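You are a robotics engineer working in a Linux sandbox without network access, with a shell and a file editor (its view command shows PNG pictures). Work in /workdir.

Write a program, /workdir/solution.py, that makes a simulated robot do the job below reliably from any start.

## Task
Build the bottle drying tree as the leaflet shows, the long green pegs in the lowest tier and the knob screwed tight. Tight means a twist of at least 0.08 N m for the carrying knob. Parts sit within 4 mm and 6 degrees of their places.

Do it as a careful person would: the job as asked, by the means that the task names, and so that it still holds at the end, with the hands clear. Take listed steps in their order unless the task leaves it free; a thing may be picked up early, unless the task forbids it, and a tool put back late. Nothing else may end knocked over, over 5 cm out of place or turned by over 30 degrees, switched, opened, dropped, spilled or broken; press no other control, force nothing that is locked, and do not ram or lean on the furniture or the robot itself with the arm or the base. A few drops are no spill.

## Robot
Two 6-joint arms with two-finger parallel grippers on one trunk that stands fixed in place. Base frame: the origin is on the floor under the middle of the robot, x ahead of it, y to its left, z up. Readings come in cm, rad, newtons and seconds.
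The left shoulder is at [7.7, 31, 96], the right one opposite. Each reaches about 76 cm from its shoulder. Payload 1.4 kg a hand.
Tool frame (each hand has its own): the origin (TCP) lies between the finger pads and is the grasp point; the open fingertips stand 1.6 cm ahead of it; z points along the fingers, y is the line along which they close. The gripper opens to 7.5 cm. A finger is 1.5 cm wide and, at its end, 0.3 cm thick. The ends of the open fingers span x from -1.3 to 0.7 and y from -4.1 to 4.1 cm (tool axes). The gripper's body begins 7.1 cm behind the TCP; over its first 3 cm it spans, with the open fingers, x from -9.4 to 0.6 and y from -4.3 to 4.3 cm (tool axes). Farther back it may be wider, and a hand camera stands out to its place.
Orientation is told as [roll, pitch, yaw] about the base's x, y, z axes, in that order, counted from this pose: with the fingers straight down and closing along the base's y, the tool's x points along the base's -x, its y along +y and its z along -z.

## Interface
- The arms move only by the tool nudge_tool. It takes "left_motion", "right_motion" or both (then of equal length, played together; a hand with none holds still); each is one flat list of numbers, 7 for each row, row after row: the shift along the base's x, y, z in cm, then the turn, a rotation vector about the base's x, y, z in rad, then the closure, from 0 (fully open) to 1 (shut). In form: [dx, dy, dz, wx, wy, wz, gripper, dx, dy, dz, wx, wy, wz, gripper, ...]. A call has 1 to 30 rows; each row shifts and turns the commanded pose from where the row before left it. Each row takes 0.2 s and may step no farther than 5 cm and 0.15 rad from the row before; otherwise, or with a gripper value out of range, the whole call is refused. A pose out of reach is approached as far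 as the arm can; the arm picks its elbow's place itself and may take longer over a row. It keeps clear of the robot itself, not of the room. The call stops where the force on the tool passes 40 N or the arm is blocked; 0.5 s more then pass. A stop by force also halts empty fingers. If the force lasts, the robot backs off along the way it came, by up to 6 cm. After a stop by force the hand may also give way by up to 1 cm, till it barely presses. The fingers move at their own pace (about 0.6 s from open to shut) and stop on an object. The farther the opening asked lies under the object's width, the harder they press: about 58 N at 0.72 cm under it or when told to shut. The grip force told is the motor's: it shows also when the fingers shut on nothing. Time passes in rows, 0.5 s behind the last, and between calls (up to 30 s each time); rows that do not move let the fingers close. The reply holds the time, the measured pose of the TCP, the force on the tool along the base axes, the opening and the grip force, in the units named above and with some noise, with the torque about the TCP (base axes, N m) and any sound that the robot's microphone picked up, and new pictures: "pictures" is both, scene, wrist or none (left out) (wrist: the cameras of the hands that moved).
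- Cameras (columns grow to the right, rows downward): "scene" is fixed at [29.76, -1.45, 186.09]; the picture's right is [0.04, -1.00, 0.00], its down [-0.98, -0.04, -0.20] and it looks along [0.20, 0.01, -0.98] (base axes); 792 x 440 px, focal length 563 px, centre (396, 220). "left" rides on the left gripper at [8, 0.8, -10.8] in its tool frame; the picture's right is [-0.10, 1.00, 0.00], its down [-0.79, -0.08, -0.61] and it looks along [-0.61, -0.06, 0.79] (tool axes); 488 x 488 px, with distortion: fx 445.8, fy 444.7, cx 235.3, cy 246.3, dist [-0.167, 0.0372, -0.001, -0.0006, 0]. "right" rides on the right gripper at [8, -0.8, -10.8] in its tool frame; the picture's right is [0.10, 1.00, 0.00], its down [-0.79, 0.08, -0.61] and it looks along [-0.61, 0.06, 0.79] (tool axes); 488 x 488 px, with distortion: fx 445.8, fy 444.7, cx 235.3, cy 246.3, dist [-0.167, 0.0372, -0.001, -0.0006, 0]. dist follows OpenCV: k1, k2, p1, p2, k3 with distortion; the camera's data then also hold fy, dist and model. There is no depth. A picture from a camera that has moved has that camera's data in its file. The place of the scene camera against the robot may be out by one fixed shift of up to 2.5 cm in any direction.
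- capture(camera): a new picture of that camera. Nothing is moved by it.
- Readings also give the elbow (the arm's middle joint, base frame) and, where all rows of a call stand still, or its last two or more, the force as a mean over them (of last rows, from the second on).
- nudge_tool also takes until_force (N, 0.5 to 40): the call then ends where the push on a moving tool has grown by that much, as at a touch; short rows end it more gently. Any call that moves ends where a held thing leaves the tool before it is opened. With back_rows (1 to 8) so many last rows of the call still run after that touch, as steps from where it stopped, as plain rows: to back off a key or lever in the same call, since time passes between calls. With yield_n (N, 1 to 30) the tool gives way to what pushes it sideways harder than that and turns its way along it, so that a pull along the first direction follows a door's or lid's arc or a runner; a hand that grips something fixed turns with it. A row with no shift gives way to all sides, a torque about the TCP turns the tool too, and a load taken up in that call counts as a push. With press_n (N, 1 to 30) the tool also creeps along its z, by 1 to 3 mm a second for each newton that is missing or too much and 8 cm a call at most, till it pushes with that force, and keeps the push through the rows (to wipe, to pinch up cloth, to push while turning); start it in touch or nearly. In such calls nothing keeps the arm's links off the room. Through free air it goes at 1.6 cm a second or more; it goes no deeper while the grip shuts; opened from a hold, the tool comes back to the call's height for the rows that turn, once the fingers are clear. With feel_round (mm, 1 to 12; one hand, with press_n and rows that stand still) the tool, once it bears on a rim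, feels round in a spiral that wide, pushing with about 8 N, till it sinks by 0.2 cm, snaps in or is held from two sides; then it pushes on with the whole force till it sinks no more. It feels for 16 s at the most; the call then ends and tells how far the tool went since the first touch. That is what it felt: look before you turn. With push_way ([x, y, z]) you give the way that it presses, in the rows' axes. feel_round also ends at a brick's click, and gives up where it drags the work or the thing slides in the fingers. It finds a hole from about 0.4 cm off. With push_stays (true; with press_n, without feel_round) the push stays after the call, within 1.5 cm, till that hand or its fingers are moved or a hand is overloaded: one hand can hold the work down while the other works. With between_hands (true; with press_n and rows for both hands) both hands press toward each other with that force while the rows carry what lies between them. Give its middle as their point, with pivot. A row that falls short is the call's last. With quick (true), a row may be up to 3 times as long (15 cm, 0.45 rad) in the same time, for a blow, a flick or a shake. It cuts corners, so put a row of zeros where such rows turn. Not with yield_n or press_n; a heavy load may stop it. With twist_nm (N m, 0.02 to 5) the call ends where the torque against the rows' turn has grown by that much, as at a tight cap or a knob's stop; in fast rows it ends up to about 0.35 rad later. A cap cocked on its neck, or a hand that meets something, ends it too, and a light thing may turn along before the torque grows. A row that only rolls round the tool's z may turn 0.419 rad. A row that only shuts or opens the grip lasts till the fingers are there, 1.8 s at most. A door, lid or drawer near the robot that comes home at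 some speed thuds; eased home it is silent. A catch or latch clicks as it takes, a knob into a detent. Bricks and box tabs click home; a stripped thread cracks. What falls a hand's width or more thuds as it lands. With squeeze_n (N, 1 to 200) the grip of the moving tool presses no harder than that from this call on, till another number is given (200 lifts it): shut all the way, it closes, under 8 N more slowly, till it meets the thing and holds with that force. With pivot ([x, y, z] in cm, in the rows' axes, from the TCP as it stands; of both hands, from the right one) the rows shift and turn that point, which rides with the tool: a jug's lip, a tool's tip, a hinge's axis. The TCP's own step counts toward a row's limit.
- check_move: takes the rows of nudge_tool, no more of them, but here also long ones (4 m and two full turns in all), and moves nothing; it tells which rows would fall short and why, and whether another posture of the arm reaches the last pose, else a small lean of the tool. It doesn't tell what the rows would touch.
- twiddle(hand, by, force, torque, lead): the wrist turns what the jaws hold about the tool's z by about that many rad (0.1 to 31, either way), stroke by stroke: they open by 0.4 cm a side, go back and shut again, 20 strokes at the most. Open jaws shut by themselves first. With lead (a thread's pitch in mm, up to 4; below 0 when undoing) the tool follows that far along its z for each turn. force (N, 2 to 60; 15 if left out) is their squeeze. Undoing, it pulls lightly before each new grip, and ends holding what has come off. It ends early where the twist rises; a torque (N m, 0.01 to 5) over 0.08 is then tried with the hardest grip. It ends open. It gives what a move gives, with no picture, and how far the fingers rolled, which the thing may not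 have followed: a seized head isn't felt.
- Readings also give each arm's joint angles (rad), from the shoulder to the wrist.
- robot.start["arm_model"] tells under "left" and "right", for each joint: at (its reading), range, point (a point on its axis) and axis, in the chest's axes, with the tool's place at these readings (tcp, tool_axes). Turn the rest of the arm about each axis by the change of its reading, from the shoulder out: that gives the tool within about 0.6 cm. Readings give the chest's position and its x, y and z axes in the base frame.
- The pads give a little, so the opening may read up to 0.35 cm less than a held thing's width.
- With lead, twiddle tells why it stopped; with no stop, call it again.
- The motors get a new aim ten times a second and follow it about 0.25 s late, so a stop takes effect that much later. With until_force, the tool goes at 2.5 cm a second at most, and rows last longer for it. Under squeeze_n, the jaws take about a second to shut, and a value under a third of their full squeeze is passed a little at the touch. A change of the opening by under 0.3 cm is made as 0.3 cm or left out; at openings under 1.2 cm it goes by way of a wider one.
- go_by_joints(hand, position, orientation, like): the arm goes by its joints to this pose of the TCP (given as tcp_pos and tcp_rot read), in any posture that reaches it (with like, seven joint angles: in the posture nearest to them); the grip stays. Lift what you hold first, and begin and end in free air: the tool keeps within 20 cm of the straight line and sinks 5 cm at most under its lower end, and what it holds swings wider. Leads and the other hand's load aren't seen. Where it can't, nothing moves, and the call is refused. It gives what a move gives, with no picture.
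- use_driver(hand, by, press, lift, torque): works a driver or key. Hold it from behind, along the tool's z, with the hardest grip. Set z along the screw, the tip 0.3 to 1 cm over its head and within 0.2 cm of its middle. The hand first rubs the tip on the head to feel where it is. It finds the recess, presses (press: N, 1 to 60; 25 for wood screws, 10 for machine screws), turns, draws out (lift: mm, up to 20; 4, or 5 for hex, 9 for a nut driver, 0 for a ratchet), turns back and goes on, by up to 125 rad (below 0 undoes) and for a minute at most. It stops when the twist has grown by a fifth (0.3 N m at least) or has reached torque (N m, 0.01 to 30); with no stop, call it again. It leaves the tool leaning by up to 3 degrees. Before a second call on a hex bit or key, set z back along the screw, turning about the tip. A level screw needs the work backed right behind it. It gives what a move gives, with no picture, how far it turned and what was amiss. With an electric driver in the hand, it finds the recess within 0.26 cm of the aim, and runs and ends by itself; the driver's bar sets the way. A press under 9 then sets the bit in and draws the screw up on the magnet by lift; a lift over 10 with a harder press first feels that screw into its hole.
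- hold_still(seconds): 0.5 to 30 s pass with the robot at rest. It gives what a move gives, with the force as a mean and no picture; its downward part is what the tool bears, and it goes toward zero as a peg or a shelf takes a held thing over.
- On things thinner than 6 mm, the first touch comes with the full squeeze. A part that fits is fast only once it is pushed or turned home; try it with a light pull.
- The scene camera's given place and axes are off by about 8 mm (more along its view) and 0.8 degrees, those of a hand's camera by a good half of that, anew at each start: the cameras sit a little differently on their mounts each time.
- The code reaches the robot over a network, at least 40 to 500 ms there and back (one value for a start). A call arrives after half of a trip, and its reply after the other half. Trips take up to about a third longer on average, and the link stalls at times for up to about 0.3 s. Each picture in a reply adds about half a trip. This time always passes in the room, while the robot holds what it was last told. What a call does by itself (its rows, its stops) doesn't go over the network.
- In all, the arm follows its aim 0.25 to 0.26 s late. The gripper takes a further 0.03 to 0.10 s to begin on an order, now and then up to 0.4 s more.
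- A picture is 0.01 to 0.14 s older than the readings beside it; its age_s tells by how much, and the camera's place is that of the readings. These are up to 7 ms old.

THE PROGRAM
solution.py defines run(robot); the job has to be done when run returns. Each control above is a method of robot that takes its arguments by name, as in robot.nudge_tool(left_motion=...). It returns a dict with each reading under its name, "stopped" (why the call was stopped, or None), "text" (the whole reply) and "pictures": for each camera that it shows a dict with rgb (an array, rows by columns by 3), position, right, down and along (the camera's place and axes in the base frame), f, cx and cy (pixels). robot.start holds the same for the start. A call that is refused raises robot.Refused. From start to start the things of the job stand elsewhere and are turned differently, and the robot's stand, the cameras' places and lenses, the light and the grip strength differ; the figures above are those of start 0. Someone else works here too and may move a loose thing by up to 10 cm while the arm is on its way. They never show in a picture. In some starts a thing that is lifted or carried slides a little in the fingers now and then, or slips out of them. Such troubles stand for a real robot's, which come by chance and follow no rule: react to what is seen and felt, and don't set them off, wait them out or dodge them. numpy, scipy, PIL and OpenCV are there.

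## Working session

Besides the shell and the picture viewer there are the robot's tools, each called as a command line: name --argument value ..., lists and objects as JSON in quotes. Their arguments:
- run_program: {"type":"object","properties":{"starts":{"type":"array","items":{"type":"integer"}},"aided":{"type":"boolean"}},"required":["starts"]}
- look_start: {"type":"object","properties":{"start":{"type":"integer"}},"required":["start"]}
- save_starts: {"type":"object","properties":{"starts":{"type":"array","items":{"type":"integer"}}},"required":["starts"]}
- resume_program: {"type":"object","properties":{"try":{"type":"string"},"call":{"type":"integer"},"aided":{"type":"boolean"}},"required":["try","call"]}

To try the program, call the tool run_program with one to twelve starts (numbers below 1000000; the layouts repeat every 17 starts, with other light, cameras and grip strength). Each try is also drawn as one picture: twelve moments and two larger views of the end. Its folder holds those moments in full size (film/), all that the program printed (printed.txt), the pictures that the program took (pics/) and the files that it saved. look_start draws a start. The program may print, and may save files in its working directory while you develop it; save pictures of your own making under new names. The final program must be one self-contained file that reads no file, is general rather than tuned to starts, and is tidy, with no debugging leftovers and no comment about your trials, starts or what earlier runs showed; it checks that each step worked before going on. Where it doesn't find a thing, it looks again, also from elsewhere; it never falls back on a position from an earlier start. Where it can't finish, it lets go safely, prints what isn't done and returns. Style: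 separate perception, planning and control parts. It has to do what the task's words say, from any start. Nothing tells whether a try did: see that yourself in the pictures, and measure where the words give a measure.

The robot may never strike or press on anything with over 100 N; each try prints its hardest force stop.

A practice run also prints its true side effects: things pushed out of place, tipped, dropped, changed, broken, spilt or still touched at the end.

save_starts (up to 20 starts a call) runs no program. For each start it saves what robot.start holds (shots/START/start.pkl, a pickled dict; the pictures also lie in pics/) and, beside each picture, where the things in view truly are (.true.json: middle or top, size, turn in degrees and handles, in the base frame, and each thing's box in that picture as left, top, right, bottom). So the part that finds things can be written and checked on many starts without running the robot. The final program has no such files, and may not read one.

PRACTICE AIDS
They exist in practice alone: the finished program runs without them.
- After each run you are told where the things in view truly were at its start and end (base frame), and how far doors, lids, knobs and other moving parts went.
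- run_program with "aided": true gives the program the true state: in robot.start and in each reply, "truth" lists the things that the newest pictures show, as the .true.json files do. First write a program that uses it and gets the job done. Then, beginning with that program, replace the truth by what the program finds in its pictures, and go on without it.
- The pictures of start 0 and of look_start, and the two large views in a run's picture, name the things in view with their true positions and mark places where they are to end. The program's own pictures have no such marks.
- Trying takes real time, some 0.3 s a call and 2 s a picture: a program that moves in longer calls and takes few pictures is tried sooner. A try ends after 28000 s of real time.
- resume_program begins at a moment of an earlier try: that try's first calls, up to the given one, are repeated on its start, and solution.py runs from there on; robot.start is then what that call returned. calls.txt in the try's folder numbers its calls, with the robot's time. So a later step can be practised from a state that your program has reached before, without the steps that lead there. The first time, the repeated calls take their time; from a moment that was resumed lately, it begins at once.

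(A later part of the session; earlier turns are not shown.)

View /workdir/v/m0.png

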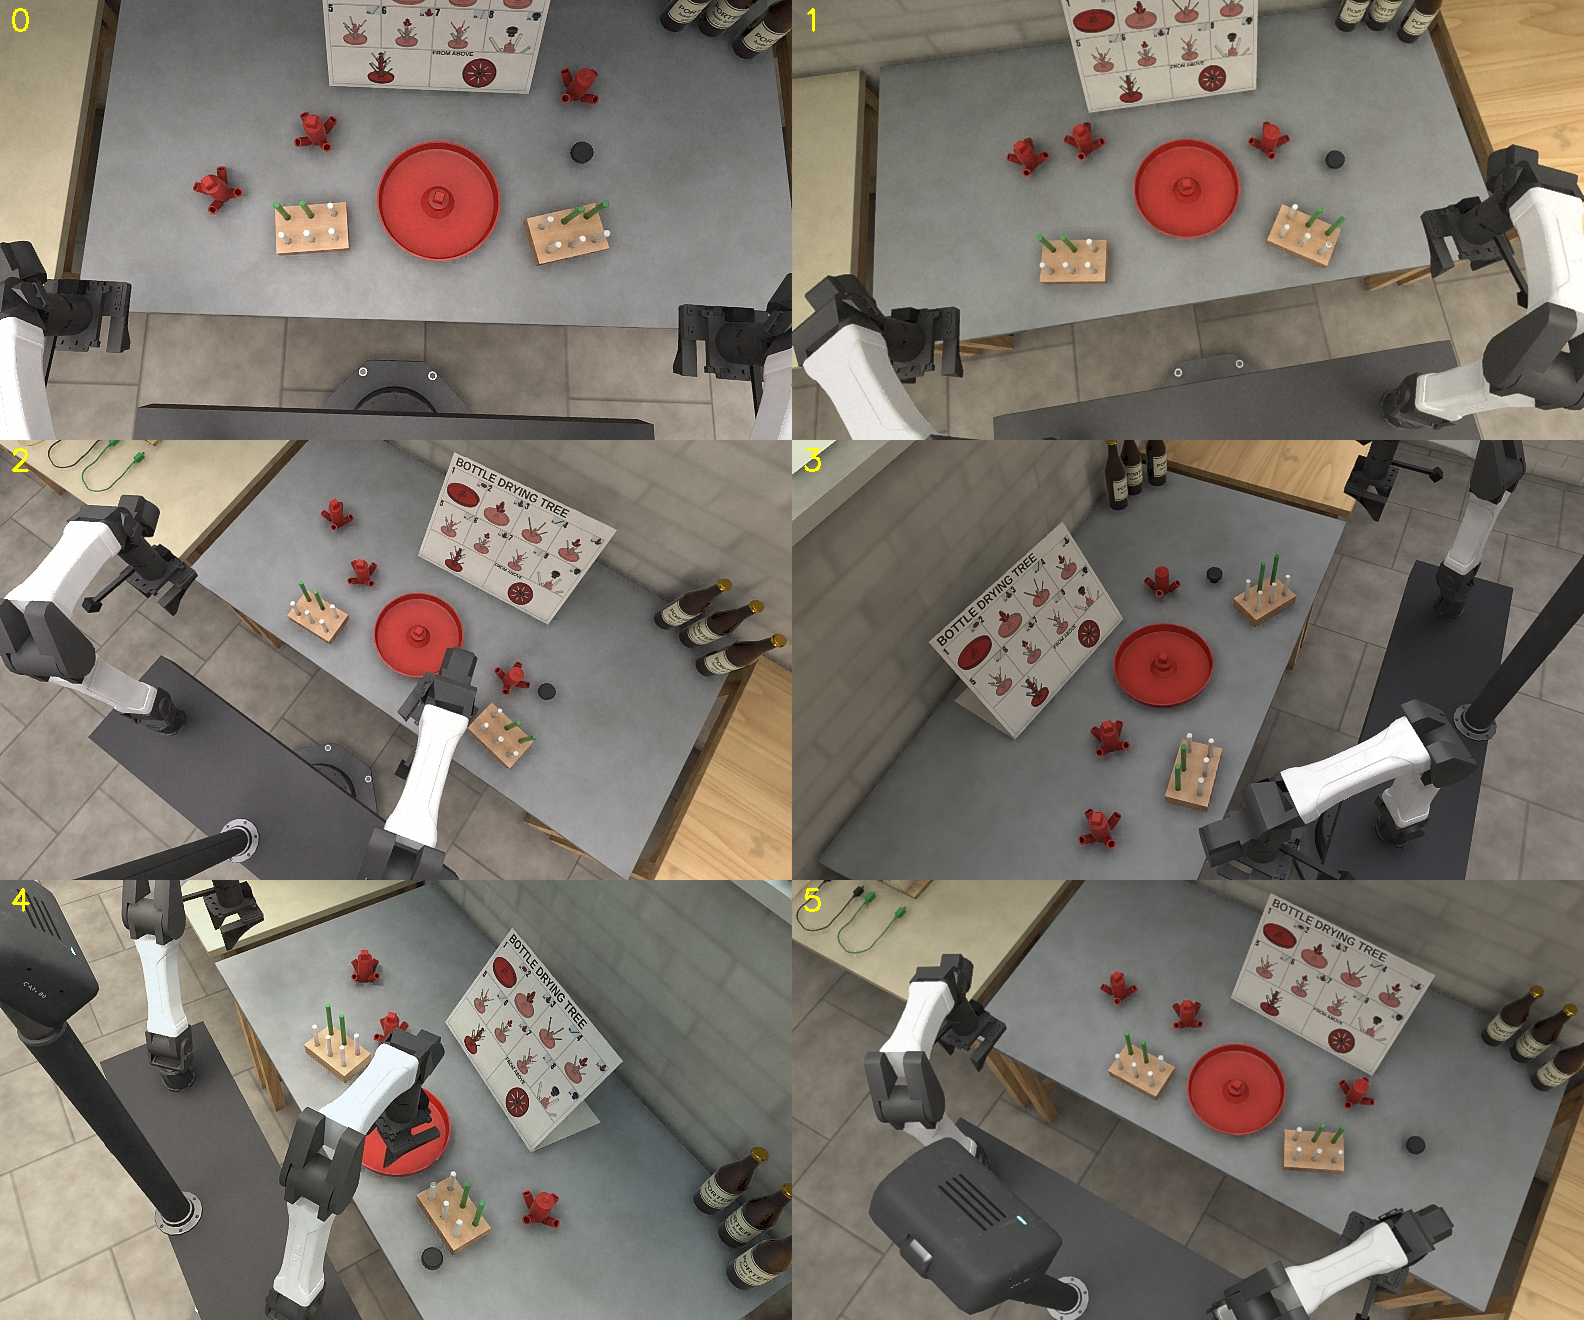

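View /workdir/v/m1.png

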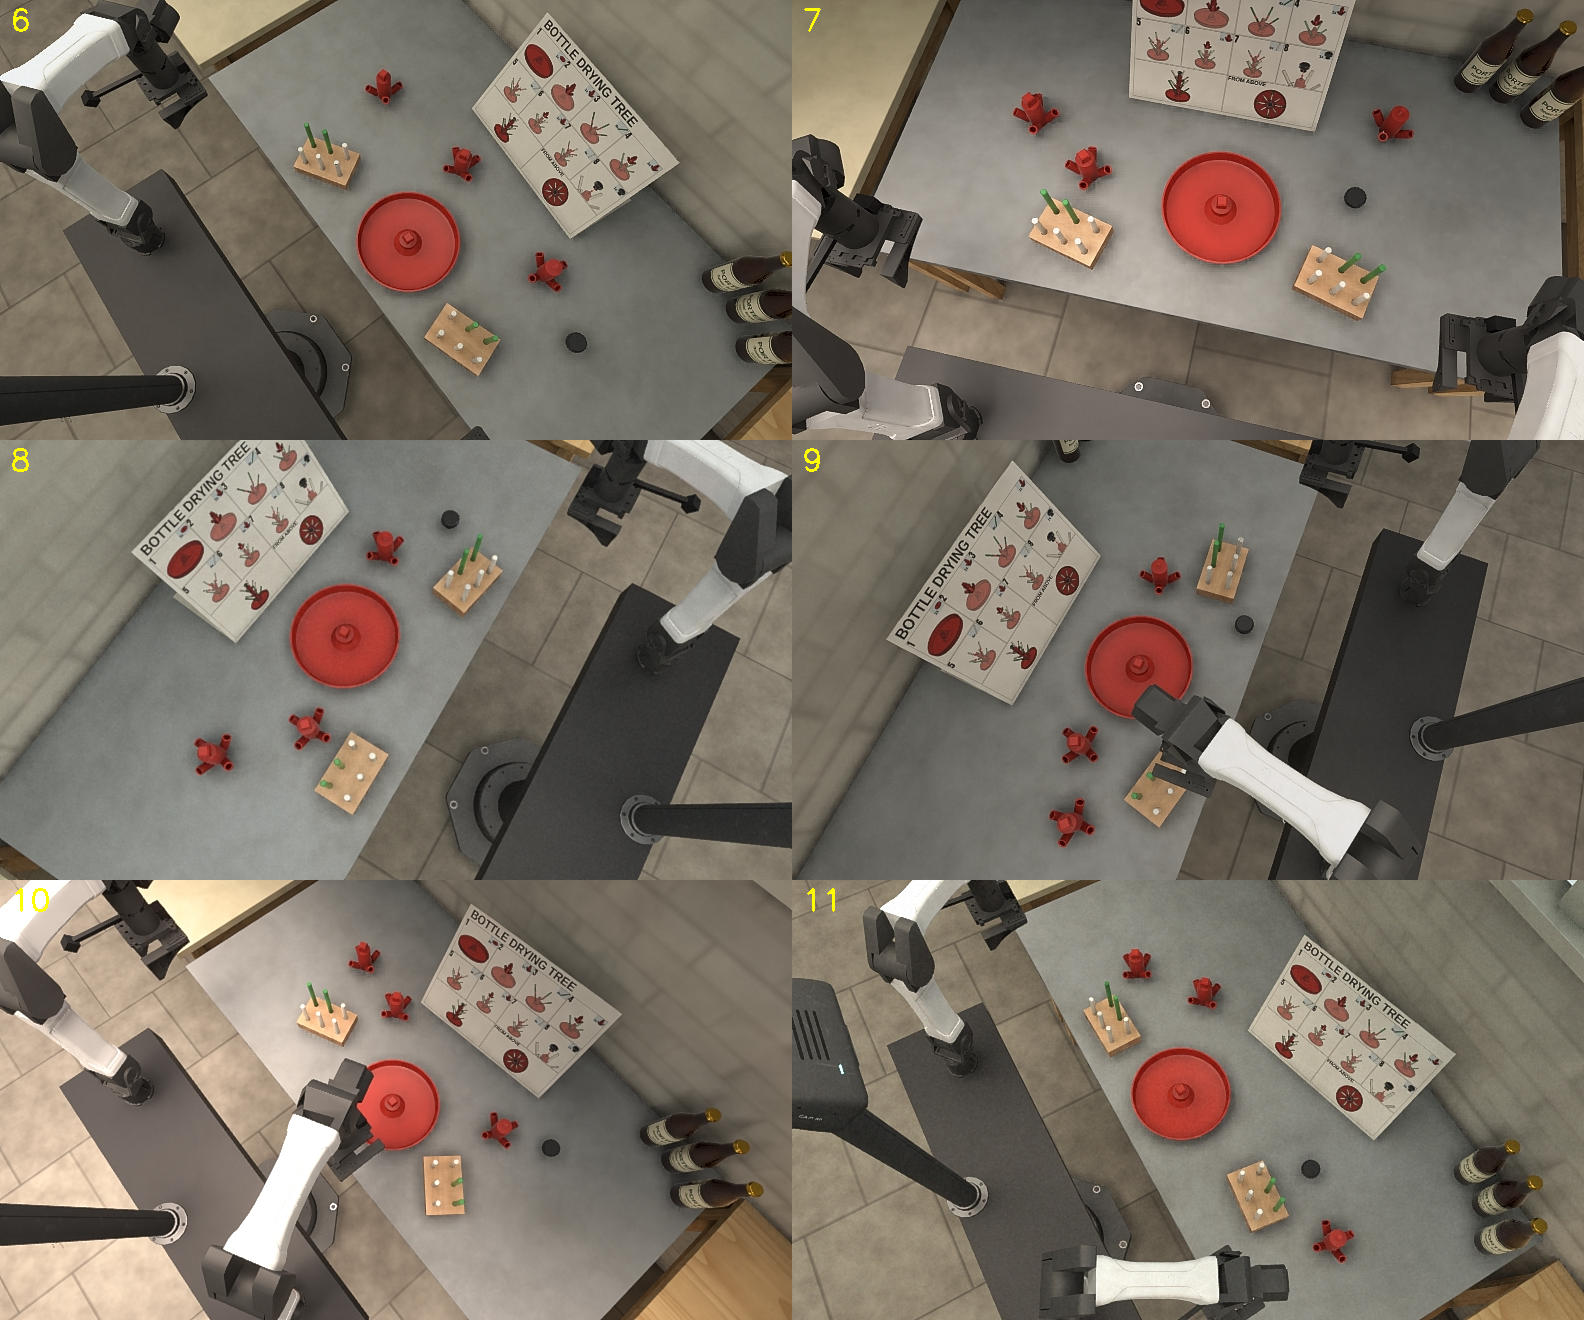

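View /workdir/v/m2.png

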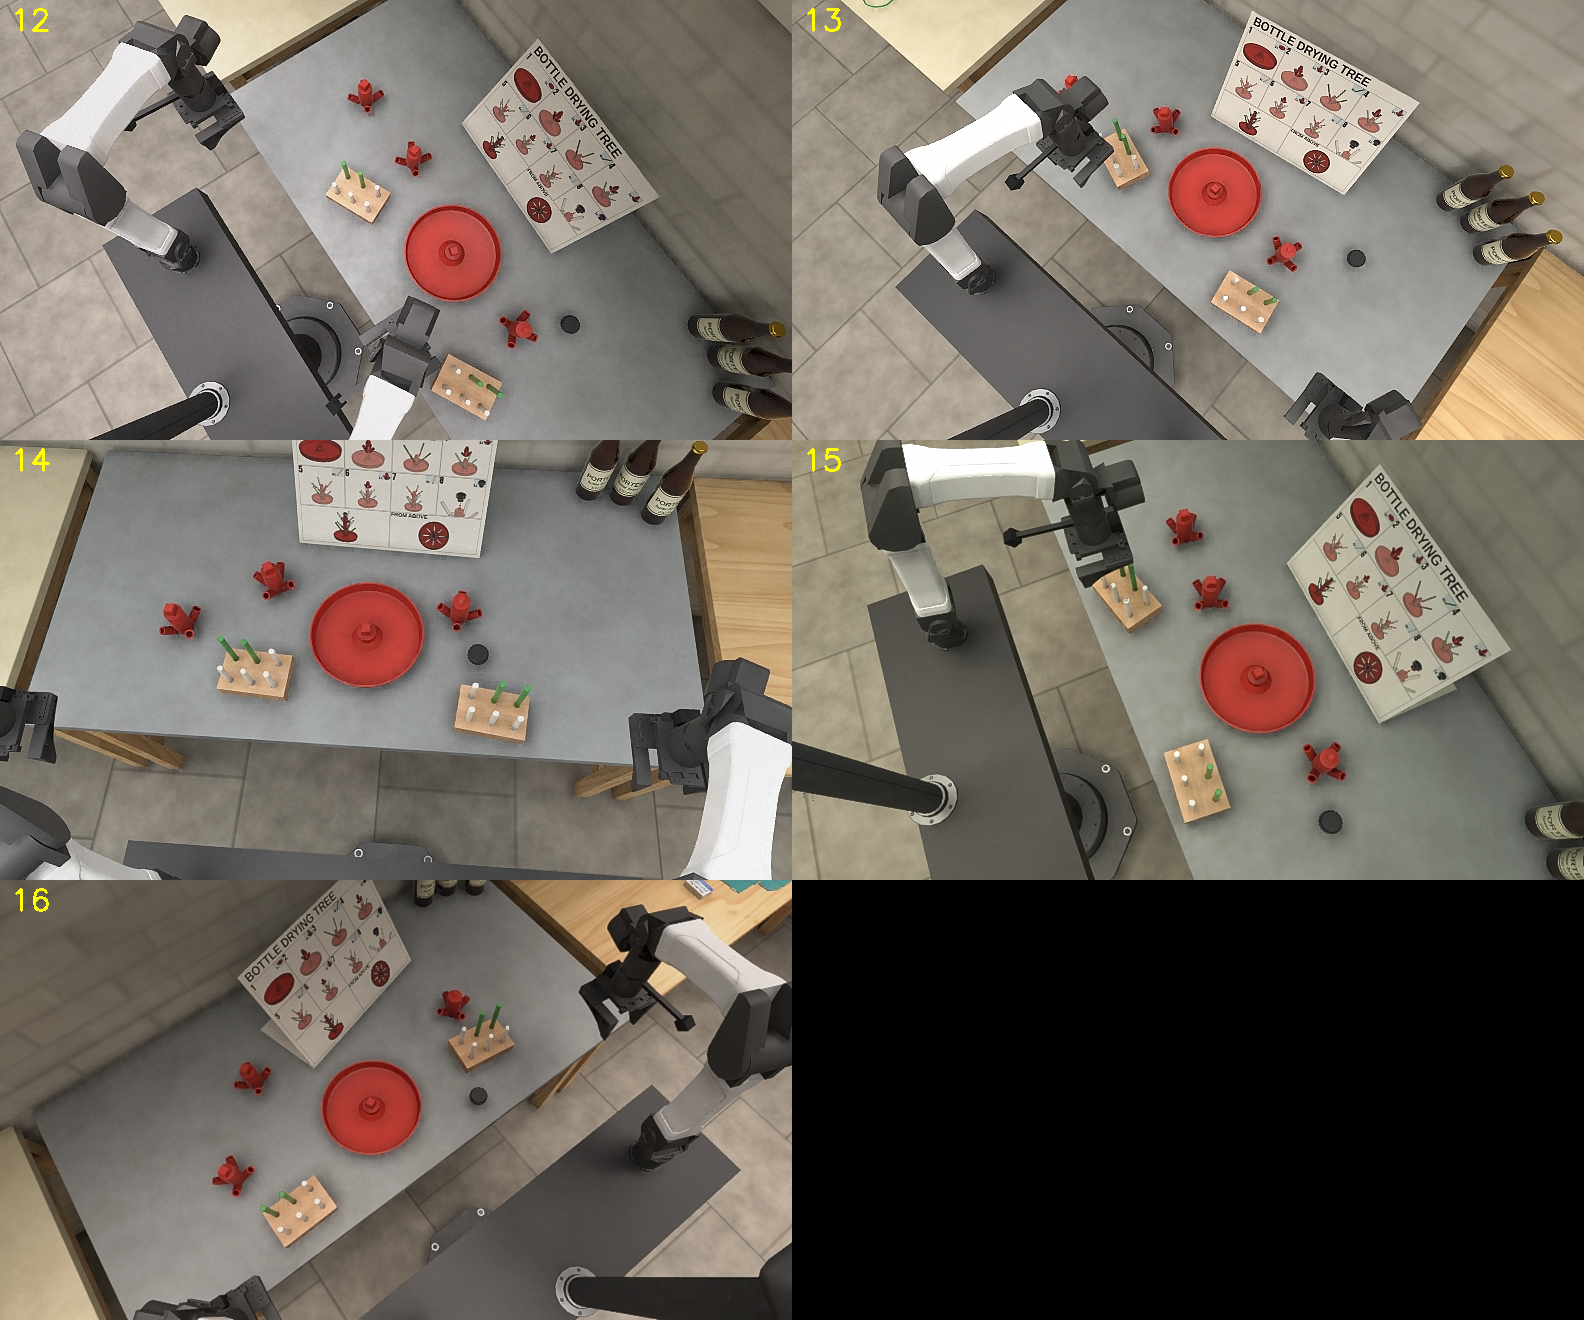

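```bash
cd /workdir; python3 -c "
import pickle, numpy as np, json
for s in range(17):
    d=pickle.load(open(f'shots/{s}/start.pkl','rb'))
    t=json.load(open(f'shots/{s}/pics/000_scene.true.json'))['things']
    print(s,'L',d['left_tcp_pos'],'R',d['right_tcp_pos'], d['left_tcp_rot'])
    for th in t:
        if 'peg' not in th['name']: print('    ',th['name'],th['centre'],th['size'],th['yaw'],th['foot_top_z'])
    P=np.array([th['centre'] for th in t if 'peg' in th['name']])
    print('     pegs',len(P),P.min(0),P.max(0), set(th['yaw'] for th in t if 'peg' in th['name']), set(tuple(th['size']) for th in t if 'peg' in th['name']))
"
python3 -c "
import cv2,pickle
d=pickle.load(open('/workdir/shots/15/start.pkl','rb'))
im=d['pictures']['scene']['rgb'][:,:,::-1]
im=im[10:300,480:730]
im=cv2.resize(im,None,fx=4,fy=4,interpolation=cv2.INTER_CUBIC)
M=cv2.getRotationMatrix2D((500,580),55,1)
cv2.imwrite('/workdir/v/leaf.png',cv2.warpAffine(im,M,(1100,1160)))
"
```

```text
0 L [26.68, 45.57, 95.87] R [25.5, -47.09, 95.8] [0.014, 0.016, 0.006]
     drip dish [56.1, -7.5, 76.7] [24.4, 24.4, 5.5] 72.0 [74.0, 79.5]
     tree tier [69.5, 17.6, 78.7] [10.1, 10.1, 9.5] -54.0 [74.0, 83.5]
     tree tier [56.8, 36.3, 78.7] [10.1, 10.1, 9.5] 174.0 [74.0, 83.5]
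     top tier [80.9, -36.1, 78.4] [10.1, 10.1, 8.9] 134.0 [74.0, 82.9]
     pegs 12 [ 46.6 -37.7  79.5] [53.5 22.1 81.3] {-84.0, -75.0} {(1.2, 1.2, 9.5), (1.2, 1.2, 13.0)}
1 L [24.17, 48.6, 98.2] R [27.77, -44.1, 95.96] [0.017, 0.012, 0.002]
     drip dish [58.5, 0.8, 76.7] [24.4, 24.4, 5.5] 94.0 [74.0, 79.5]
     tree tier [73.7, 22.8, 78.7] [10.1, 10.1, 9.5] -14.0 [74.0, 83.5]
     tree tier [71.7, 36.2, 78.7] [10.1, 10.1, 9.5] -6.0 [74.0, 83.5]
     top tier [66.9, -20.2, 78.4] [10.1, 10.1, 8.9] -94.0 [74.0, 82.9]
     pegs 12 [ 38.5 -28.3  79.5] [48.4 32.8 81.3] {-124.0, -99.0} {(1.2, 1.2, 9.5), (1.2, 1.2, 13.0)}
2 L [26.3, 46.09, 95.86] R [36.63, -19.93, 95.98] [0.014, 0.016, 0.003]
     drip dish [59.8, -4.0, 76.7] [24.4, 24.4, 5.5] -92.0 [74.0, 79.5]
     tree tier [65.7, 19.1, 78.7] [10.1, 10.1, 9.5] -18.0 [74.0, 83.5]
     tree tier [76.7, 36.4, 78.7] [10.1, 10.1, 9.5] -66.0 [74.0, 83.5]
     top tier [63.5, -31.1, 78.4] [10.1, 10.1, 8.9] -174.0 [74.0, 82.9]
     pegs 12 [ 45.8 -41.1  79.5] [52.3 26.4 81.3] {-88.0, -100.0} {(1.2, 1.2, 9.5), (1.2, 1.2, 13.0)}
3 L [22.72, 50.2, 95.89] R [28.93, -42.26, 99.52] [0.013, 0.019, 0.005]
     drip dish [65.1, 6.8, 76.7] [24.4, 24.4, 5.5] 99.0 [74.0, 79.5]
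     tree tier [67.2, 30.6, 78.7] [10.1, 10.1, 9.5] -94.0 [74.0, 83.5]
     tree tier [59.4, 49.8, 78.7] [10.1, 10.1, 9.5] -119.0 [74.0, 83.5]
     top tier [76.3, -16.6, 78.4] [10.1, 10.1, 8.9] 105.0 [74.0, 82.9]
     pegs 12 [ 43.6 -28.2  79.5] [53.7 35.4 81.3] {-120.0, -81.0} {(1.2, 1.2, 9.5), (1.2, 1.2, 13.0)}
4 L [28.91, 56.49, 96.15] R [32.25, -9.34, 96.19] [0.03, 0.002, 0.005]
     drip dish [44.1, 0.5, 76.7] [24.4, 24.4, 5.5] -174.0 [74.0, 79.5]
     tree tier [56.7, 24.9, 78.7] [10.1, 10.1, 9.5] 0.0 [74.0, 83.5]
     tree tier [61.4, 47.1, 78.7] [10.1, 10.1, 9.5] 108.0 [74.0, 83.5]
     top tier [59.9, -31.9, 78.4] [10.1, 10.1, 8.9] -172.0 [74.0, 82.9]
     pegs 12 [ 38.7 -27.9  79.5] [46.2 31.6 81.3] {-73.0, -89.0} {(1.2, 1.2, 9.5), (1.2, 1.2, 13.0)}
5 L [26.57, 45.48, 95.83] R [25.51, -47.05, 98.53] [0.009, 0.021, 0.005]
     drip dish [57.1, -7.0, 76.7] [24.4, 24.4, 5.5] 88.0 [74.0, 79.5]
     tree tier [68.9, 13.5, 78.7] [10.1, 10.1, 9.5] -102.0 [74.0, 83.5]
     tree tier [67.1, 33.4, 78.7] [10.1, 10.1, 9.5] 27.0 [74.0, 83.5]
     top tier [70.2, -33.5, 78.4] [10.1, 10.1, 8.9] -98.0 [74.0, 82.9]
     pegs 12 [ 47.4 -35.7  79.5] [55.9 20.7 81.3] {-91.0, -65.0} {(1.2, 1.2, 9.5), (1.2, 1.2, 13.0)}
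6 L [25.14, 47.55, 95.81] R [27.23, -44.98, 95.73] [0.009, 0.003, 0.005]
     drip dish [52.1, -2.1, 76.7] [24.4, 24.4, 5.5] 176.0 [74.0, 79.5]
     tree tier [74.7, 5.2, 78.7] [10.1, 10.1, 9.5] -108.0 [74.0, 83.5]
     tree tier [72.6, 34.5, 78.7] [10.1, 10.1, 9.5] 60.0 [74.0, 83.5]
     top tier [72.9, -27.6, 78.4] [10.1, 10.1, 8.9] -104.0 [74.0, 82.9]
     pegs 12 [ 44.  -32.3  79.5] [53.1 31.5 81.3] {-72.0, -59.0} {(1.2, 1.2, 9.5), (1.2, 1.2, 13.0)}
7 L [25.11, 47.63, 95.79] R [27.16, -45.3, 95.75] [0.011, 0.026, 0.002]
     drip dish [55.9, -3.8, 76.7] [24.4, 24.4, 5.5] -83.0 [74.0, 79.5]
     tree tier [58.2, 24.9, 78.7] [10.1, 10.1, 9.5] 93.0 [74.0, 83.5]
     tree tier [68.2, 39.4, 78.7] [10.1, 10.1, 9.5] 101.0 [74.0, 83.5]
     top tier [82.1, -36.4, 78.4] [10.1, 10.1, 8.9] 63.0 [74.0, 82.9]
     pegs 12 [ 40.6 -33.7  79.5] [48.7 29.6 81.3] {-104.0, -105.0} {(1.2, 1.2, 9.5), (1.2, 1.2, 13.0)}
8 L [26.52, 46.46, 100.97] R [26.11, -46.48, 95.88] [0.021, 0.007, 0.005]
     drip dish [64.5, -4.4, 76.7] [24.4, 24.4, 5.5] -175.0 [74.0, 79.5]
     tree tier [59.7, 17.2, 78.7] [10.1, 10.1, 9.5] -89.0 [74.0, 83.5]
     tree tier [73.7, 31.8, 78.7] [10.1, 10.1, 9.5] -5.0 [74.0, 83.5]
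     top tier [67.8, -27.2, 78.4] [10.1, 10.1, 8.9] -28.0 [74.0, 82.9]
     pegs 12 [ 44.1 -35.2  79.5] [50.6 24.9 81.3] {-101.0, -90.0} {(1.2, 1.2, 9.5), (1.2, 1.2, 13.0)}
9 L [33.66, 20.7, 95.87] R [28.11, -42.75, 95.43] [-0.014, -0.01, -0.003]
     drip dish [57.1, 5.4, 76.7] [24.4, 24.4, 5.5] -93.0 [74.0, 79.5]
     tree tier [61.8, 26.4, 78.7] [10.1, 10.1, 9.5] -110.0 [74.0, 83.5]
     tree tier [56.6, 41.3, 78.7] [10.1, 10.1, 9.5] 1.0 [74.0, 83.5]
     top tier [61.3, -17.2, 78.4] [10.1, 10.1, 8.9] -71.0 [74.0, 82.9]
     pegs 12 [ 38.8 -29.4  79.5] [50.6 32.8 81.3] {-86.0, -105.0} {(1.2, 1.2, 9.5), (1.2, 1.2, 13.0)}
10 L [26.79, 45.25, 100.98] R [30.55, -13.5, 100.62] [0.005, 0.005, 0.002]
     drip dish [51.8, -8.6, 76.7] [24.4, 24.4, 5.5] -90.0 [74.0, 79.5]
     tree tier [70.5, 11.9, 78.7] [10.1, 10.1, 9.5] -5.0 [74.0, 83.5]
     tree tier [73.3, 29.5, 78.7] [10.1, 10.1, 9.5] -104.0 [74.0, 83.5]
     top tier [68.2, -31.6, 78.4] [10.1, 10.1, 8.9] 160.0 [74.0, 82.9]
     pegs 12 [ 43.4 -37.7  79.5] [57.6 26.5 81.3] {-128.0, -65.0} {(1.2, 1.2, 9.5), (1.2, 1.2, 13.0)}
11 L [24.51, 48.58, 101.04] R [27.6, -43.95, 95.76] [0.019, 0.002, 0.005]
     drip dish [48.7, 2.3, 76.7] [24.4, 24.4, 5.5] 1.0 [74.0, 79.5]
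     tree tier [67.5, 23.6, 78.7] [10.1, 10.1, 9.5] -88.0 [74.0, 83.5]
     tree tier [56.1, 39.8, 78.7] [10.1, 10.1, 9.5] 18.0 [74.0, 83.5]
     top tier [61.2, -45.8, 78.4] [10.1, 10.1, 8.9] -9.0 [74.0, 82.9]
     pegs 12 [ 39.9 -33.5  79.5] [54.7 32.3 81.3] {-89.0, -97.0} {(1.2, 1.2, 9.5), (1.2, 1.2, 13.0)}
12 L [25.53, 47.51, 98.96] R [30.67, -12.96, 95.96] [0.016, 0.007, 0.002]
     drip dish [58.7, -3.2, 76.7] [24.4, 24.4, 5.5] -109.0 [74.0, 79.5]
     tree tier [64.8, 22.5, 78.7] [10.1, 10.1, 9.5] -27.0 [74.0, 83.5]
     tree tier [64.6, 44.5, 78.7] [10.1, 10.1, 9.5] -27.0 [74.0, 83.5]
     top tier [60.5, -27.2, 78.4] [10.1, 10.1, 8.9] 116.0 [74.0, 82.9]
     pegs 12 [ 38.2 -35.7  79.5] [51.7 27.9 81.3] {-62.0, -66.0} {(1.2, 1.2, 9.5), (1.2, 1.2, 13.0)}
13 L [36.42, 28.33, 95.98] R [28.97, -41.38, 95.8] [0.011, -0.009, -0.002]
     drip dish [59.4, 4.9, 76.7] [24.4, 24.4, 5.5] 90.0 [74.0, 79.5]
     tree tier [65.8, 27.6, 78.7] [10.1, 10.1, 9.5] -99.0 [74.0, 83.5]
     tree tier [56.3, 52.4, 78.7] [10.1, 10.1, 9.5] -39.0 [74.0, 83.5]
     top tier [58.2, -18.9, 78.4] [10.1, 10.1, 8.9] 159.0 [74.0, 82.9]
     pegs 12 [ 39.5 -23.8  79.5] [54.2 34.8 81.3] {-110.0, -81.0} {(1.2, 1.2, 9.5), (1.2, 1.2, 13.0)}
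14 L [27.78, 57.42, 95.99] R [28.8, -41.92, 99.38] [0.023, 0.0, 0.005]
     drip dish [61.5, 7.0, 76.7] [24.4, 24.4, 5.5] -90.0 [74.0, 79.5]
     tree tier [72.7, 28.7, 78.7] [10.1, 10.1, 9.5] 76.0 [74.0, 83.5]
     tree tier [61.6, 47.4, 78.7] [10.1, 10.1, 9.5] -139.0 [74.0, 83.5]
     top tier [67.8, -12.6, 78.4] [10.1, 10.1, 8.9] 83.0 [74.0, 82.9]
     pegs 12 [ 42.6 -24.7  79.5] [53.7 34.1 81.3] {-94.0, -97.0} {(1.2, 1.2, 9.5), (1.2, 1.2, 13.0)}
15 L [34.94, 28.16, 95.87] R [28.67, -42.22, 95.62] [0.005, -0.009, -0.012]
     drip dish [60.6, 0.4, 76.7] [24.4, 24.4, 5.5] -89.0 [74.0, 79.5]
     tree tier [59.5, 22.0, 78.7] [10.1, 10.1, 9.5] -64.0 [74.0, 83.5]
     tree tier [61.0, 40.1, 78.7] [10.1, 10.1, 9.5] 37.0 [74.0, 83.5]
     top tier [64.7, -21.2, 78.4] [10.1, 10.1, 8.9] 26.0 [74.0, 82.9]
     pegs 12 [ 37.3 -19.1  79.5] [45.7 34.3 81.3] {-96.0, -75.0} {(1.2, 1.2, 9.5), (1.2, 1.2, 13.0)}
16 L [22.22, 50.99, 95.83] R [29.01, -41.47, 95.68] [0.012, 0.014, 0.005]
     drip dish [53.1, 8.2, 76.7] [24.4, 24.4, 5.5] 22.0 [74.0, 79.5]
     tree tier [76.9, 27.7, 78.7] [10.1, 10.1, 9.5] -99.0 [74.0, 83.5]
     tree tier [58.1, 43.8, 78.7] [10.1, 10.1, 9.5] 71.0 [74.0, 83.5]
     top tier [62.9, -25.4, 78.4] [10.1, 10.1, 8.9] -7.0 [74.0, 82.9]
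     pegs 12 [ 39.7 -29.   79.5] [53.1 40.2 81.3] {-98.0, -89.0} {(1.2, 1.2, 9.5), (1.2, 1.2, 13.0)}
```

View /workdir/v/leaf.png

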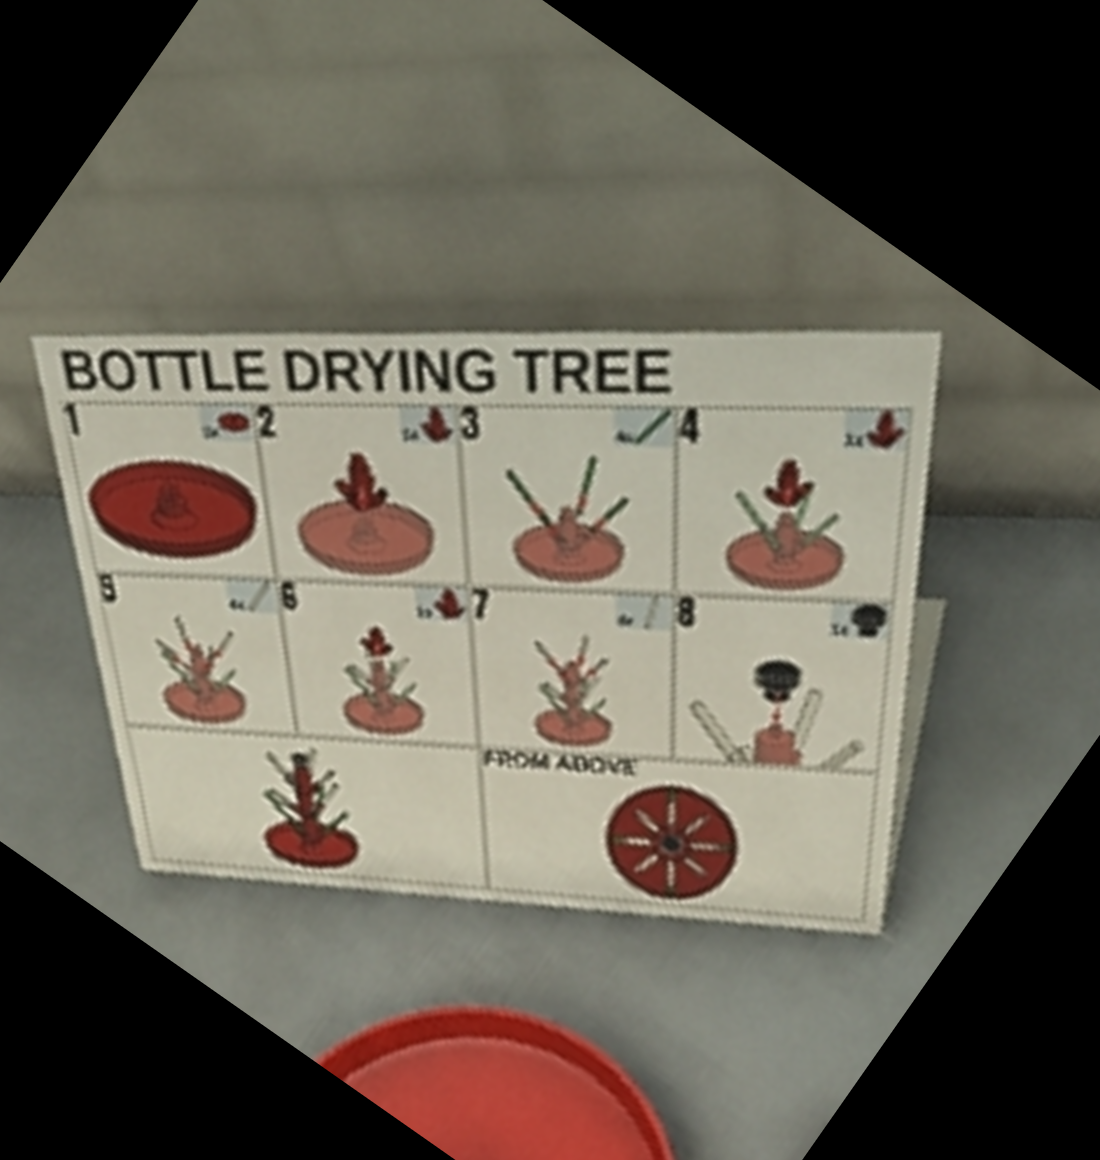

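look_start --start 3

```text
time_s: 0.0
left_tcp_pos: [22.72, 50.2, 95.89]
left_tcp_rot: [0.013, 0.019, 0.005]
left_force: [0.4, -0.2, -0.3]
left_ft_torque: [-0.02, 0.0, 0.03]
left_grip_width: 7.5
left_grip_force: 0.0
left_joint angles: [-0.752, 0.086, 0.0, 1.822, 1.239, 1.593, -0.745]
left_elbow: [9.1, 32.89, 122.3]
right_tcp_pos: [28.93, -42.26, 99.52]
right_tcp_rot: [-0.012, 0.005, -0.005]
right_force: [-0.6, -0.2, 0.2]
right_ft_torque: [-0.02, 0.04, 0.0]
right_grip_width: 7.5
right_grip_force: 0.1
right_joint angles: [-0.415, 0.105, 0.0, 1.656, 1.381, 1.583, -0.41]
right_elbow: [10.29, -31.91, 122.3]
chest position: [0.0, 0.01, 96.02]
chest axes: [[1.0, -0.0004, 0.0], [0.0004, 1.0, 0.0], [0.0, 0.0, 1.0]]
pictures: runs/002_start3/pics/000_scene.png, runs/002_start3/pics/000_right.png, runs/002_start3/pics/000_left.png
```

```bash
cd /workdir; cat > kin.py <<'EOF'
import numpy as np
from scipy.spatial.transform import Rotation as Rot
R0 = np.diag([-1.0, 1.0, -1.0])
J = [0,1,3,4,5,6]
def rv(v):
    v=np.asarray(v,float); t=np.linalg.norm(v)
    if t<1e-12: return np.eye(3)
    k=v/t; K=np.array([[0,-k[2],k[1]],[k[2],0,-k[0]],[-k[1],k[0],0]])
    return np.eye(3)+np.sin(t)*K+(1-np.cos(t))*K@K
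def logR(R): return Rot.from_matrix(R).as_rotvec()
def T_(R,p):
    T=np.eye(4); T[:3,:3]=R; T[:3,3]=p; return T
def rpy2R(r): return Rot.from_euler('xyz',r).as_matrix()@R0
def R2rpy(R): return Rot.from_matrix(R@R0.T).as_euler('xyz')
def ortho(M):
    U,_,Vt=np.linalg.svd(M); return U@Vt
class Arm:
    def __init__(s,start,side):
        m=start['arm_model'][side]
        C=ortho(np.array(start['chest axes']).T); c=np.array(start['chest position'])
        s.at=np.array(m['at'])[J]; s.rng=np.array(m['range'])[J]
        s.pt=np.array(m['point'])[J]@C.T+c
        ax=np.array(m['axis'])[J]@C.T; s.ax=ax/np.linalg.norm(ax,axis=1)[:,None]
        s.T0=T_(C@ortho(np.array(m['tool_axes']).T),C@np.array(m['tcp'])+c)
    def fk(s,q,full=False):
        T=np.eye(4); P=[];A=[]
        for i in range(6):
            P.append(T[:3,:3]@s.pt[i]+T[:3,3]); A.append(T[:3,:3]@s.ax[i])
            R=rv(s.ax[i]*(q[i]-s.at[i])); T=T@T_(R,s.pt[i]-R@s.pt[i])
        T=T@s.T0
        return (T,np.array(P),np.array(A)) if full else T
    def ik(s,T,q0,n=60):
        q=np.array(q0,float)
        for _ in range(n):
            F,P,A=s.fk(q,True)
            e=np.r_[T[:3,3]-F[:3,3],20*logR(T[:3,:3]@F[:3,:3].T)]
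            if np.linalg.norm(e)<1e-3: break
            Jm=np.vstack([np.cross(A,F[:3,3]-P).T,20*A.T])
            d=np.linalg.solve(Jm.T@Jm+0.5*np.eye(6),Jm.T@e)
            d*=min(1,0.4/np.abs(d).max())
            q=np.clip(q+d,s.rng[:,0],s.rng[:,1])
        return q,np.linalg.norm(e)
EOF
python3 -c "
from kin import *
import pickle
np.set_printoptions(precision=3,suppress=True,linewidth=150)
for s in [0,4,9]:
  d=pickle.load(open(f'shots/{s}/start.pkl','rb'))
  for side in ['left','right']:
    a=Arm(d,side)
    T,P,A=a.fk(np.array([0,0,np.pi/2,np.pi/2,np.pi/2,0]),True)
    print(s,side);print(np.c_[P,A]);print(T)
    T=a.fk(np.array(d[side+'_joint angles'])[J]); print(T[:3,3],d[side+'_tcp_pos'],R2rpy(T[:3,:3]),d[side+'_tcp_rot'])
    p=d['pictures'][side]; Rc=np.c_[p['right'],p['down'],p['along']]
    Tt=T_(rpy2R(d[side+'_tcp_rot']),d[side+'_tcp_pos'])
    print(np.linalg.inv(Tt)@T_(Rc,p['position']), p['f'],p['fy'],p['cx'],p['cy'],p['dist'])
"

```

```text
0 left
[[  6.012  29.998  91.9     0.      0.     -1.   ]
 [  8.013  29.997  95.99    0.      1.      0.   ]
 [  8.013  29.996 122.395   0.      1.      0.   ]
 [ 32.511  29.99  128.388   0.      1.     -0.   ]
 [ 36.462  29.988 120.991   1.     -0.     -0.   ]
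 [ 32.513  29.992 117.457  -0.     -0.      1.   ]]
[[ -1.      0.      0.     28.113]
 [  0.      1.      0.     29.989]
 [ -0.      0.     -1.    104.358]
 [  0.      0.      0.      1.   ]]
[26.71  45.579 95.856] [26.68, 45.57, 95.87] [0.014 0.015 0.007] [0.014, 0.016, 0.006]
[[ -0.099  -0.788  -0.608   7.96 ]
 [  0.995  -0.078  -0.06    0.828]
 [ -0.     -0.611   0.792 -10.783]
 [  0.      0.      0.      1.   ]] 445.8 444.7 235.3 246.3 [-0.167  0.037 -0.001 -0.001  0.   ]
0 right
[[  5.988 -30.002  91.9     0.      0.      1.   ]
 [  7.991 -30.002  95.99    0.      1.      0.   ]
 [  7.987 -30.005 122.386   0.      1.     -0.   ]
 [ 32.484 -30.011 128.385   0.      1.     -0.   ]
 [ 36.435 -30.017 120.989  -1.      0.      0.   ]
 [ 32.49  -30.017 117.455  -0.     -0.     -1.   ]]
[[ -1.      0.     -0.     28.091]
 [  0.      1.     -0.    -30.013]
 [  0.     -0.     -1.    104.353]
 [  0.      0.      0.      1.   ]]
[ 25.448 -47.1    95.836] [25.5, -47.09, 95.8] [-0.011  0.012 -0.006] [-0.01, 0.012, -0.006]
[[  0.097  -0.788  -0.607   8.016]
 [  0.995   0.077   0.059  -0.725]
 [  0.     -0.61    0.792 -10.758]
 [  0.      0.      0.      1.   ]] 445.8 444.7 235.3 246.3 [-0.167  0.037 -0.001 -0.001  0.   ]
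4 left
[[  6.002  30.008  91.9     0.      0.     -1.   ]
 [  8.004  30.006  95.99    0.      1.      0.   ]
 [  8.002  30.    122.392   0.      1.     -0.   ]
 [ 32.501  29.99  128.392   0.      1.     -0.   ]
 [ 36.453  29.995 120.984   1.     -0.     -0.   ]
 [ 32.499  29.999 117.459   0.     -0.      1.   ]]
[[ -1.      0.     -0.     28.102]
 [  0.      1.      0.     29.998]
 [  0.      0.     -1.    104.356]
 [  0.      0.      0.      1.   ]]
[28.91  56.48  96.153] [28.91, 56.49, 96.15] [0.03  0.001 0.005] [0.03, 0.002, 0.005]
[[ -0.096  -0.787  -0.609   8.009]
 [  0.995  -0.076  -0.059   0.824]
 [ -0.     -0.612   0.791 -10.784]
 [  0.      0.      0.      1.   ]] 445.8 444.7 235.3 246.3 [-0.167  0.037 -0.001 -0.001  0.   ]
4 right
[[  5.978 -29.992  91.9     0.      0.      1.   ]
 [  7.98  -29.99   95.99    0.      1.      0.   ]
 [  7.98  -29.99  122.396   0.      1.      0.   ]
 [ 32.474 -29.998 128.389   0.      1.     -0.   ]
 [ 36.431 -30.008 120.991  -1.      0.     -0.   ]
 [ 32.478 -30.005 117.455   0.     -0.     -1.   ]]
[[ -1.      0.      0.     28.077]
 [  0.      1.     -0.    -30.002]
 [ -0.     -0.     -1.    104.358]
 [  0.      0.      0.      1.   ]]
[32.245 -9.329 96.172] [32.25, -9.34, 96.19] [ 0.018 -0.02   0.003] [0.017, -0.019, 0.003]
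[[  0.099  -0.787  -0.609   8.031]
 [  0.995   0.077   0.062  -0.803]
 [ -0.001  -0.612   0.791 -10.72 ]
 [  0.      0.      0.      1.   ]] 445.8 444.7 235.3 246.3 [-0.167  0.037 -0.001 -0.001  0.   ]
9 left
[[  6.012  30.008  91.93    0.      0.     -1.   ]
 [  8.009  30.002  96.02    0.      1.      0.   ]
 [  8.009  30.002 122.419   0.      1.      0.   ]
 [ 32.515  29.992 128.421   0.      1.     -0.   ]
 [ 36.463  29.996 121.024   1.     -0.     -0.   ]
 [ 32.517  29.993 117.489  -0.      0.      1.   ]]
[[ -1.      0.     -0.     28.119]
 [  0.      1.     -0.     30.002]
 [  0.     -0.     -1.    104.394]
 [  0.      0.      0.      1.   ]]
[33.65  20.739 95.929] [33.66, 20.7, 95.87] [-0.015 -0.011 -0.005] [-0.014, -0.01, -0.003]
[[ -0.099  -0.787  -0.61    7.956]
 [  0.995  -0.078  -0.06    0.835]
 [ -0.     -0.613   0.79  -10.753]
 [  0.      0.      0.      1.   ]] 445.8 444.7 235.3 246.3 [-0.167  0.037 -0.001 -0.001  0.   ]
9 right
[[  5.988 -29.992  91.93    0.      0.      1.   ]
 [  7.988 -29.989  96.02    0.      1.      0.   ]
 [  7.99  -29.992 122.417   0.      1.      0.   ]
 [ 32.491 -30.005 128.415   0.      1.      0.   ]
 [ 36.435 -30.004 121.016  -1.      0.      0.   ]
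 [ 32.486 -30.    117.483  -0.      0.     -1.   ]]
[[ -1.      0.     -0.     28.085]
 [  0.      1.      0.    -30.006]
 [  0.      0.     -1.    104.387]
 [  0.      0.      0.      1.   ]]
[ 28.091 -42.765  95.458] [28.11, -42.75, 95.43] [-0.006  0.017 -0.002] [-0.005, 0.017, -0.002]
[[  0.099  -0.787  -0.609   7.982]
 [  0.995   0.077   0.061  -0.759]
 [ -0.001  -0.612   0.791 -10.732]
 [  0.      0.      0.      1.   ]] 445.8 444.7 235.3 246.3 [-0.167  0.037 -0.001 -0.001  0.   ]
```

```bash
cd /workdir; cat > dev.py <<'EOF'
from kin import *
import pickle
from scipy.optimize import least_squares
np.set_printoptions(precision=3,suppress=True,linewidth=170)
def camT(p): return T_(ortho(np.c_[p['right'],p['down'],p['along']]),p['position'])
class Rig:
    def __init__(s,robot):
        s.r=robot; s.last=robot.start; s.log=[]
        st=robot.start
        if 'arm_model' not in st: st=dict(st); st['arm_model']=None
        s.arm={h:Arm(robot.start,h) for h in ('left','right')}
        s.cmd={h:s.meas(h) for h in s.arm}
        s.grip={h:0.0 for h in s.arm}
        s.X={h:np.linalg.inv(s.meas(h))@camT(robot.start['pictures'][h]) for h in s.arm} if all(h in robot.start['pictures'] for h in s.arm) else None
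    def meas(s,h): return T_(rpy2R(s.last[h+'_tcp_rot']),s.last[h+'_tcp_pos'])
    def q(s,h): return np.array(s.last[h+'_joint angles'])[J]
    def rec(s,tag,r):
        if 'left_tcp_pos' in r: s.last=r
        s.log.append((tag,{h:s.cmd[h].copy() for h in s.cmd},r)); return r
    def rows(s,h,poses,g=None):
        if g is not None: s.grip[h]=g
        out=[];T=s.cmd[h]
        for P in poses:
            out.append(list(P[:3,3]-T[:3,3])+list(logR(P[:3,:3]@T[:3,:3].T))+[s.grip[h]]);T=P
        return out
    def play(s,h,poses,g=None,tag='move',**kw):
        for i in range(0,len(poses),30):
            ch=poses[i:i+30]
            rows=s.rows(h,ch,g)
            r=s.r.nudge_tool(**{h+'_motion':[float(x) for x in np.ravel(rows)]},**kw)
            s.cmd[h]=ch[-1]
            s.rec(tag,r)
            if r['stopped']: print('STOP',tag,r['stopped']); break
        return r
    def lin(s,h,T,step=3.,rot=0.1,**kw):
        A=s.cmd[h]; w=logR(T[:3,:3]@A[:3,:3].T); d=T[:3,3]-A[:3,3]
        n=int(max(1,np.ceil(np.linalg.norm(d)/step),np.ceil(np.linalg.norm(w)/rot)))
        return s.play(h,[T_(rv(w*k/n)@A[:3,:3],A[:3,3]+d*k/n) for k in range(1,n+1)],**kw)
    def joint(s,h,q1,**kw):
        a=s.arm[h]; q0,_=a.ik(s.cmd[h],s.q(h))
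        n=1
        while True:
            P=[a.fk(q0+(q1-q0)*k/n) for k in range(1,n+1)]
            R=np.array(s.rows(h,P))
            if np.linalg.norm(R[:,:3],axis=1).max()<3.5 and np.linalg.norm(R[:,3:6],axis=1).max()<0.13: break
            n+=1
        return s.play(h,P,**kw)
    def lookq(s,h,pos,target,q0=None,px=(235,150)):
        a=s.arm[h]
        v=np.array([(px[0]-235)/445,(px[1]-246)/445,1.]); v/=np.linalg.norm(v)
        def f(q):
            C=a.fk(q)@s.X[h]; d=np.array(target)-C[:3,3]; d/=np.linalg.norm(d)
            return np.r_[C[:3,3]-pos,100*(C[:3,:3]@v-d),0.5*(q[4]-1.57),0.5*q[5]]
        q0=np.array([0,0.3,1.3,1.0,1.57,0]) if q0 is None else q0
        r=least_squares(f,q0,bounds=(a.rng[:,0]+0.08,a.rng[:,1]-0.08))
        return r.x
    def snap(s,cam,tag=''):
        r=s.r.capture(camera=cam); s.rec('cap '+tag,r); return r['pictures'][cam]
    def save(s,name='log.pkl'):
        pickle.dump((s.r.start,s.log),open(name,'wb'))
EOF
cat > t0.py <<'EOF'
from dev import *
class F: pass
r=F(); r.start=pickle.load(open('shots/4/start.pkl','rb'))
g=Rig(r)
for h,pos,t in [('left',(50,12,102),(82,2,88)),('left',(38,18,97),(44,0.5,78)),('left',(48,30,100),(56.7,24.9,79)),('left',(50,47,92),(61.4,47.1,79)),('left',(45,58,86),(61.4,47.1,79)),('right',(48,-36,95),(59.9,-31.9,79))]:
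    q=g.lookq(h,pos,t); T=g.arm[h].fk(q); print(h,q,T[:3,3],(T@g.X[h])[:3,3],T[:3,2])
EOF
python3 t0.py
```

```text
left [0.339 1.088 0.24  1.079 1.539 0.24 ] [62.651  8.345 99.303] [ 49.981  12.007 101.983] [ 0.621 -0.253 -0.742]
left [ 0.415  0.704  1.242  1.091  1.166 -0.312] [42.613  8.063 89.182] [37.996 17.995 97.002] [-0.071 -0.399 -0.914]
left [ 0.193  1.103  0.507  1.456  1.704 -0.566] [54.33  25.173 89.15 ] [47.985 30.    99.993] [ 0.099  0.116 -0.988]
left [-0.216  1.351  0.24   1.211  1.685 -0.492] [60.477 45.957 83.63 ] [49.982 46.996 91.991] [ 0.299  0.182 -0.937]
left [-0.581  1.391  0.24   1.302  0.774 -0.727] [56.521 51.354 83.91 ] [44.997 57.982 86.008] [ 0.513 -0.518 -0.684]
right [-0.075  1.282  0.24   1.43   1.451 -0.224] [ 57.724 -32.895  86.294] [ 47.993 -35.996  94.998] [ 0.196  0.105 -0.975]
```

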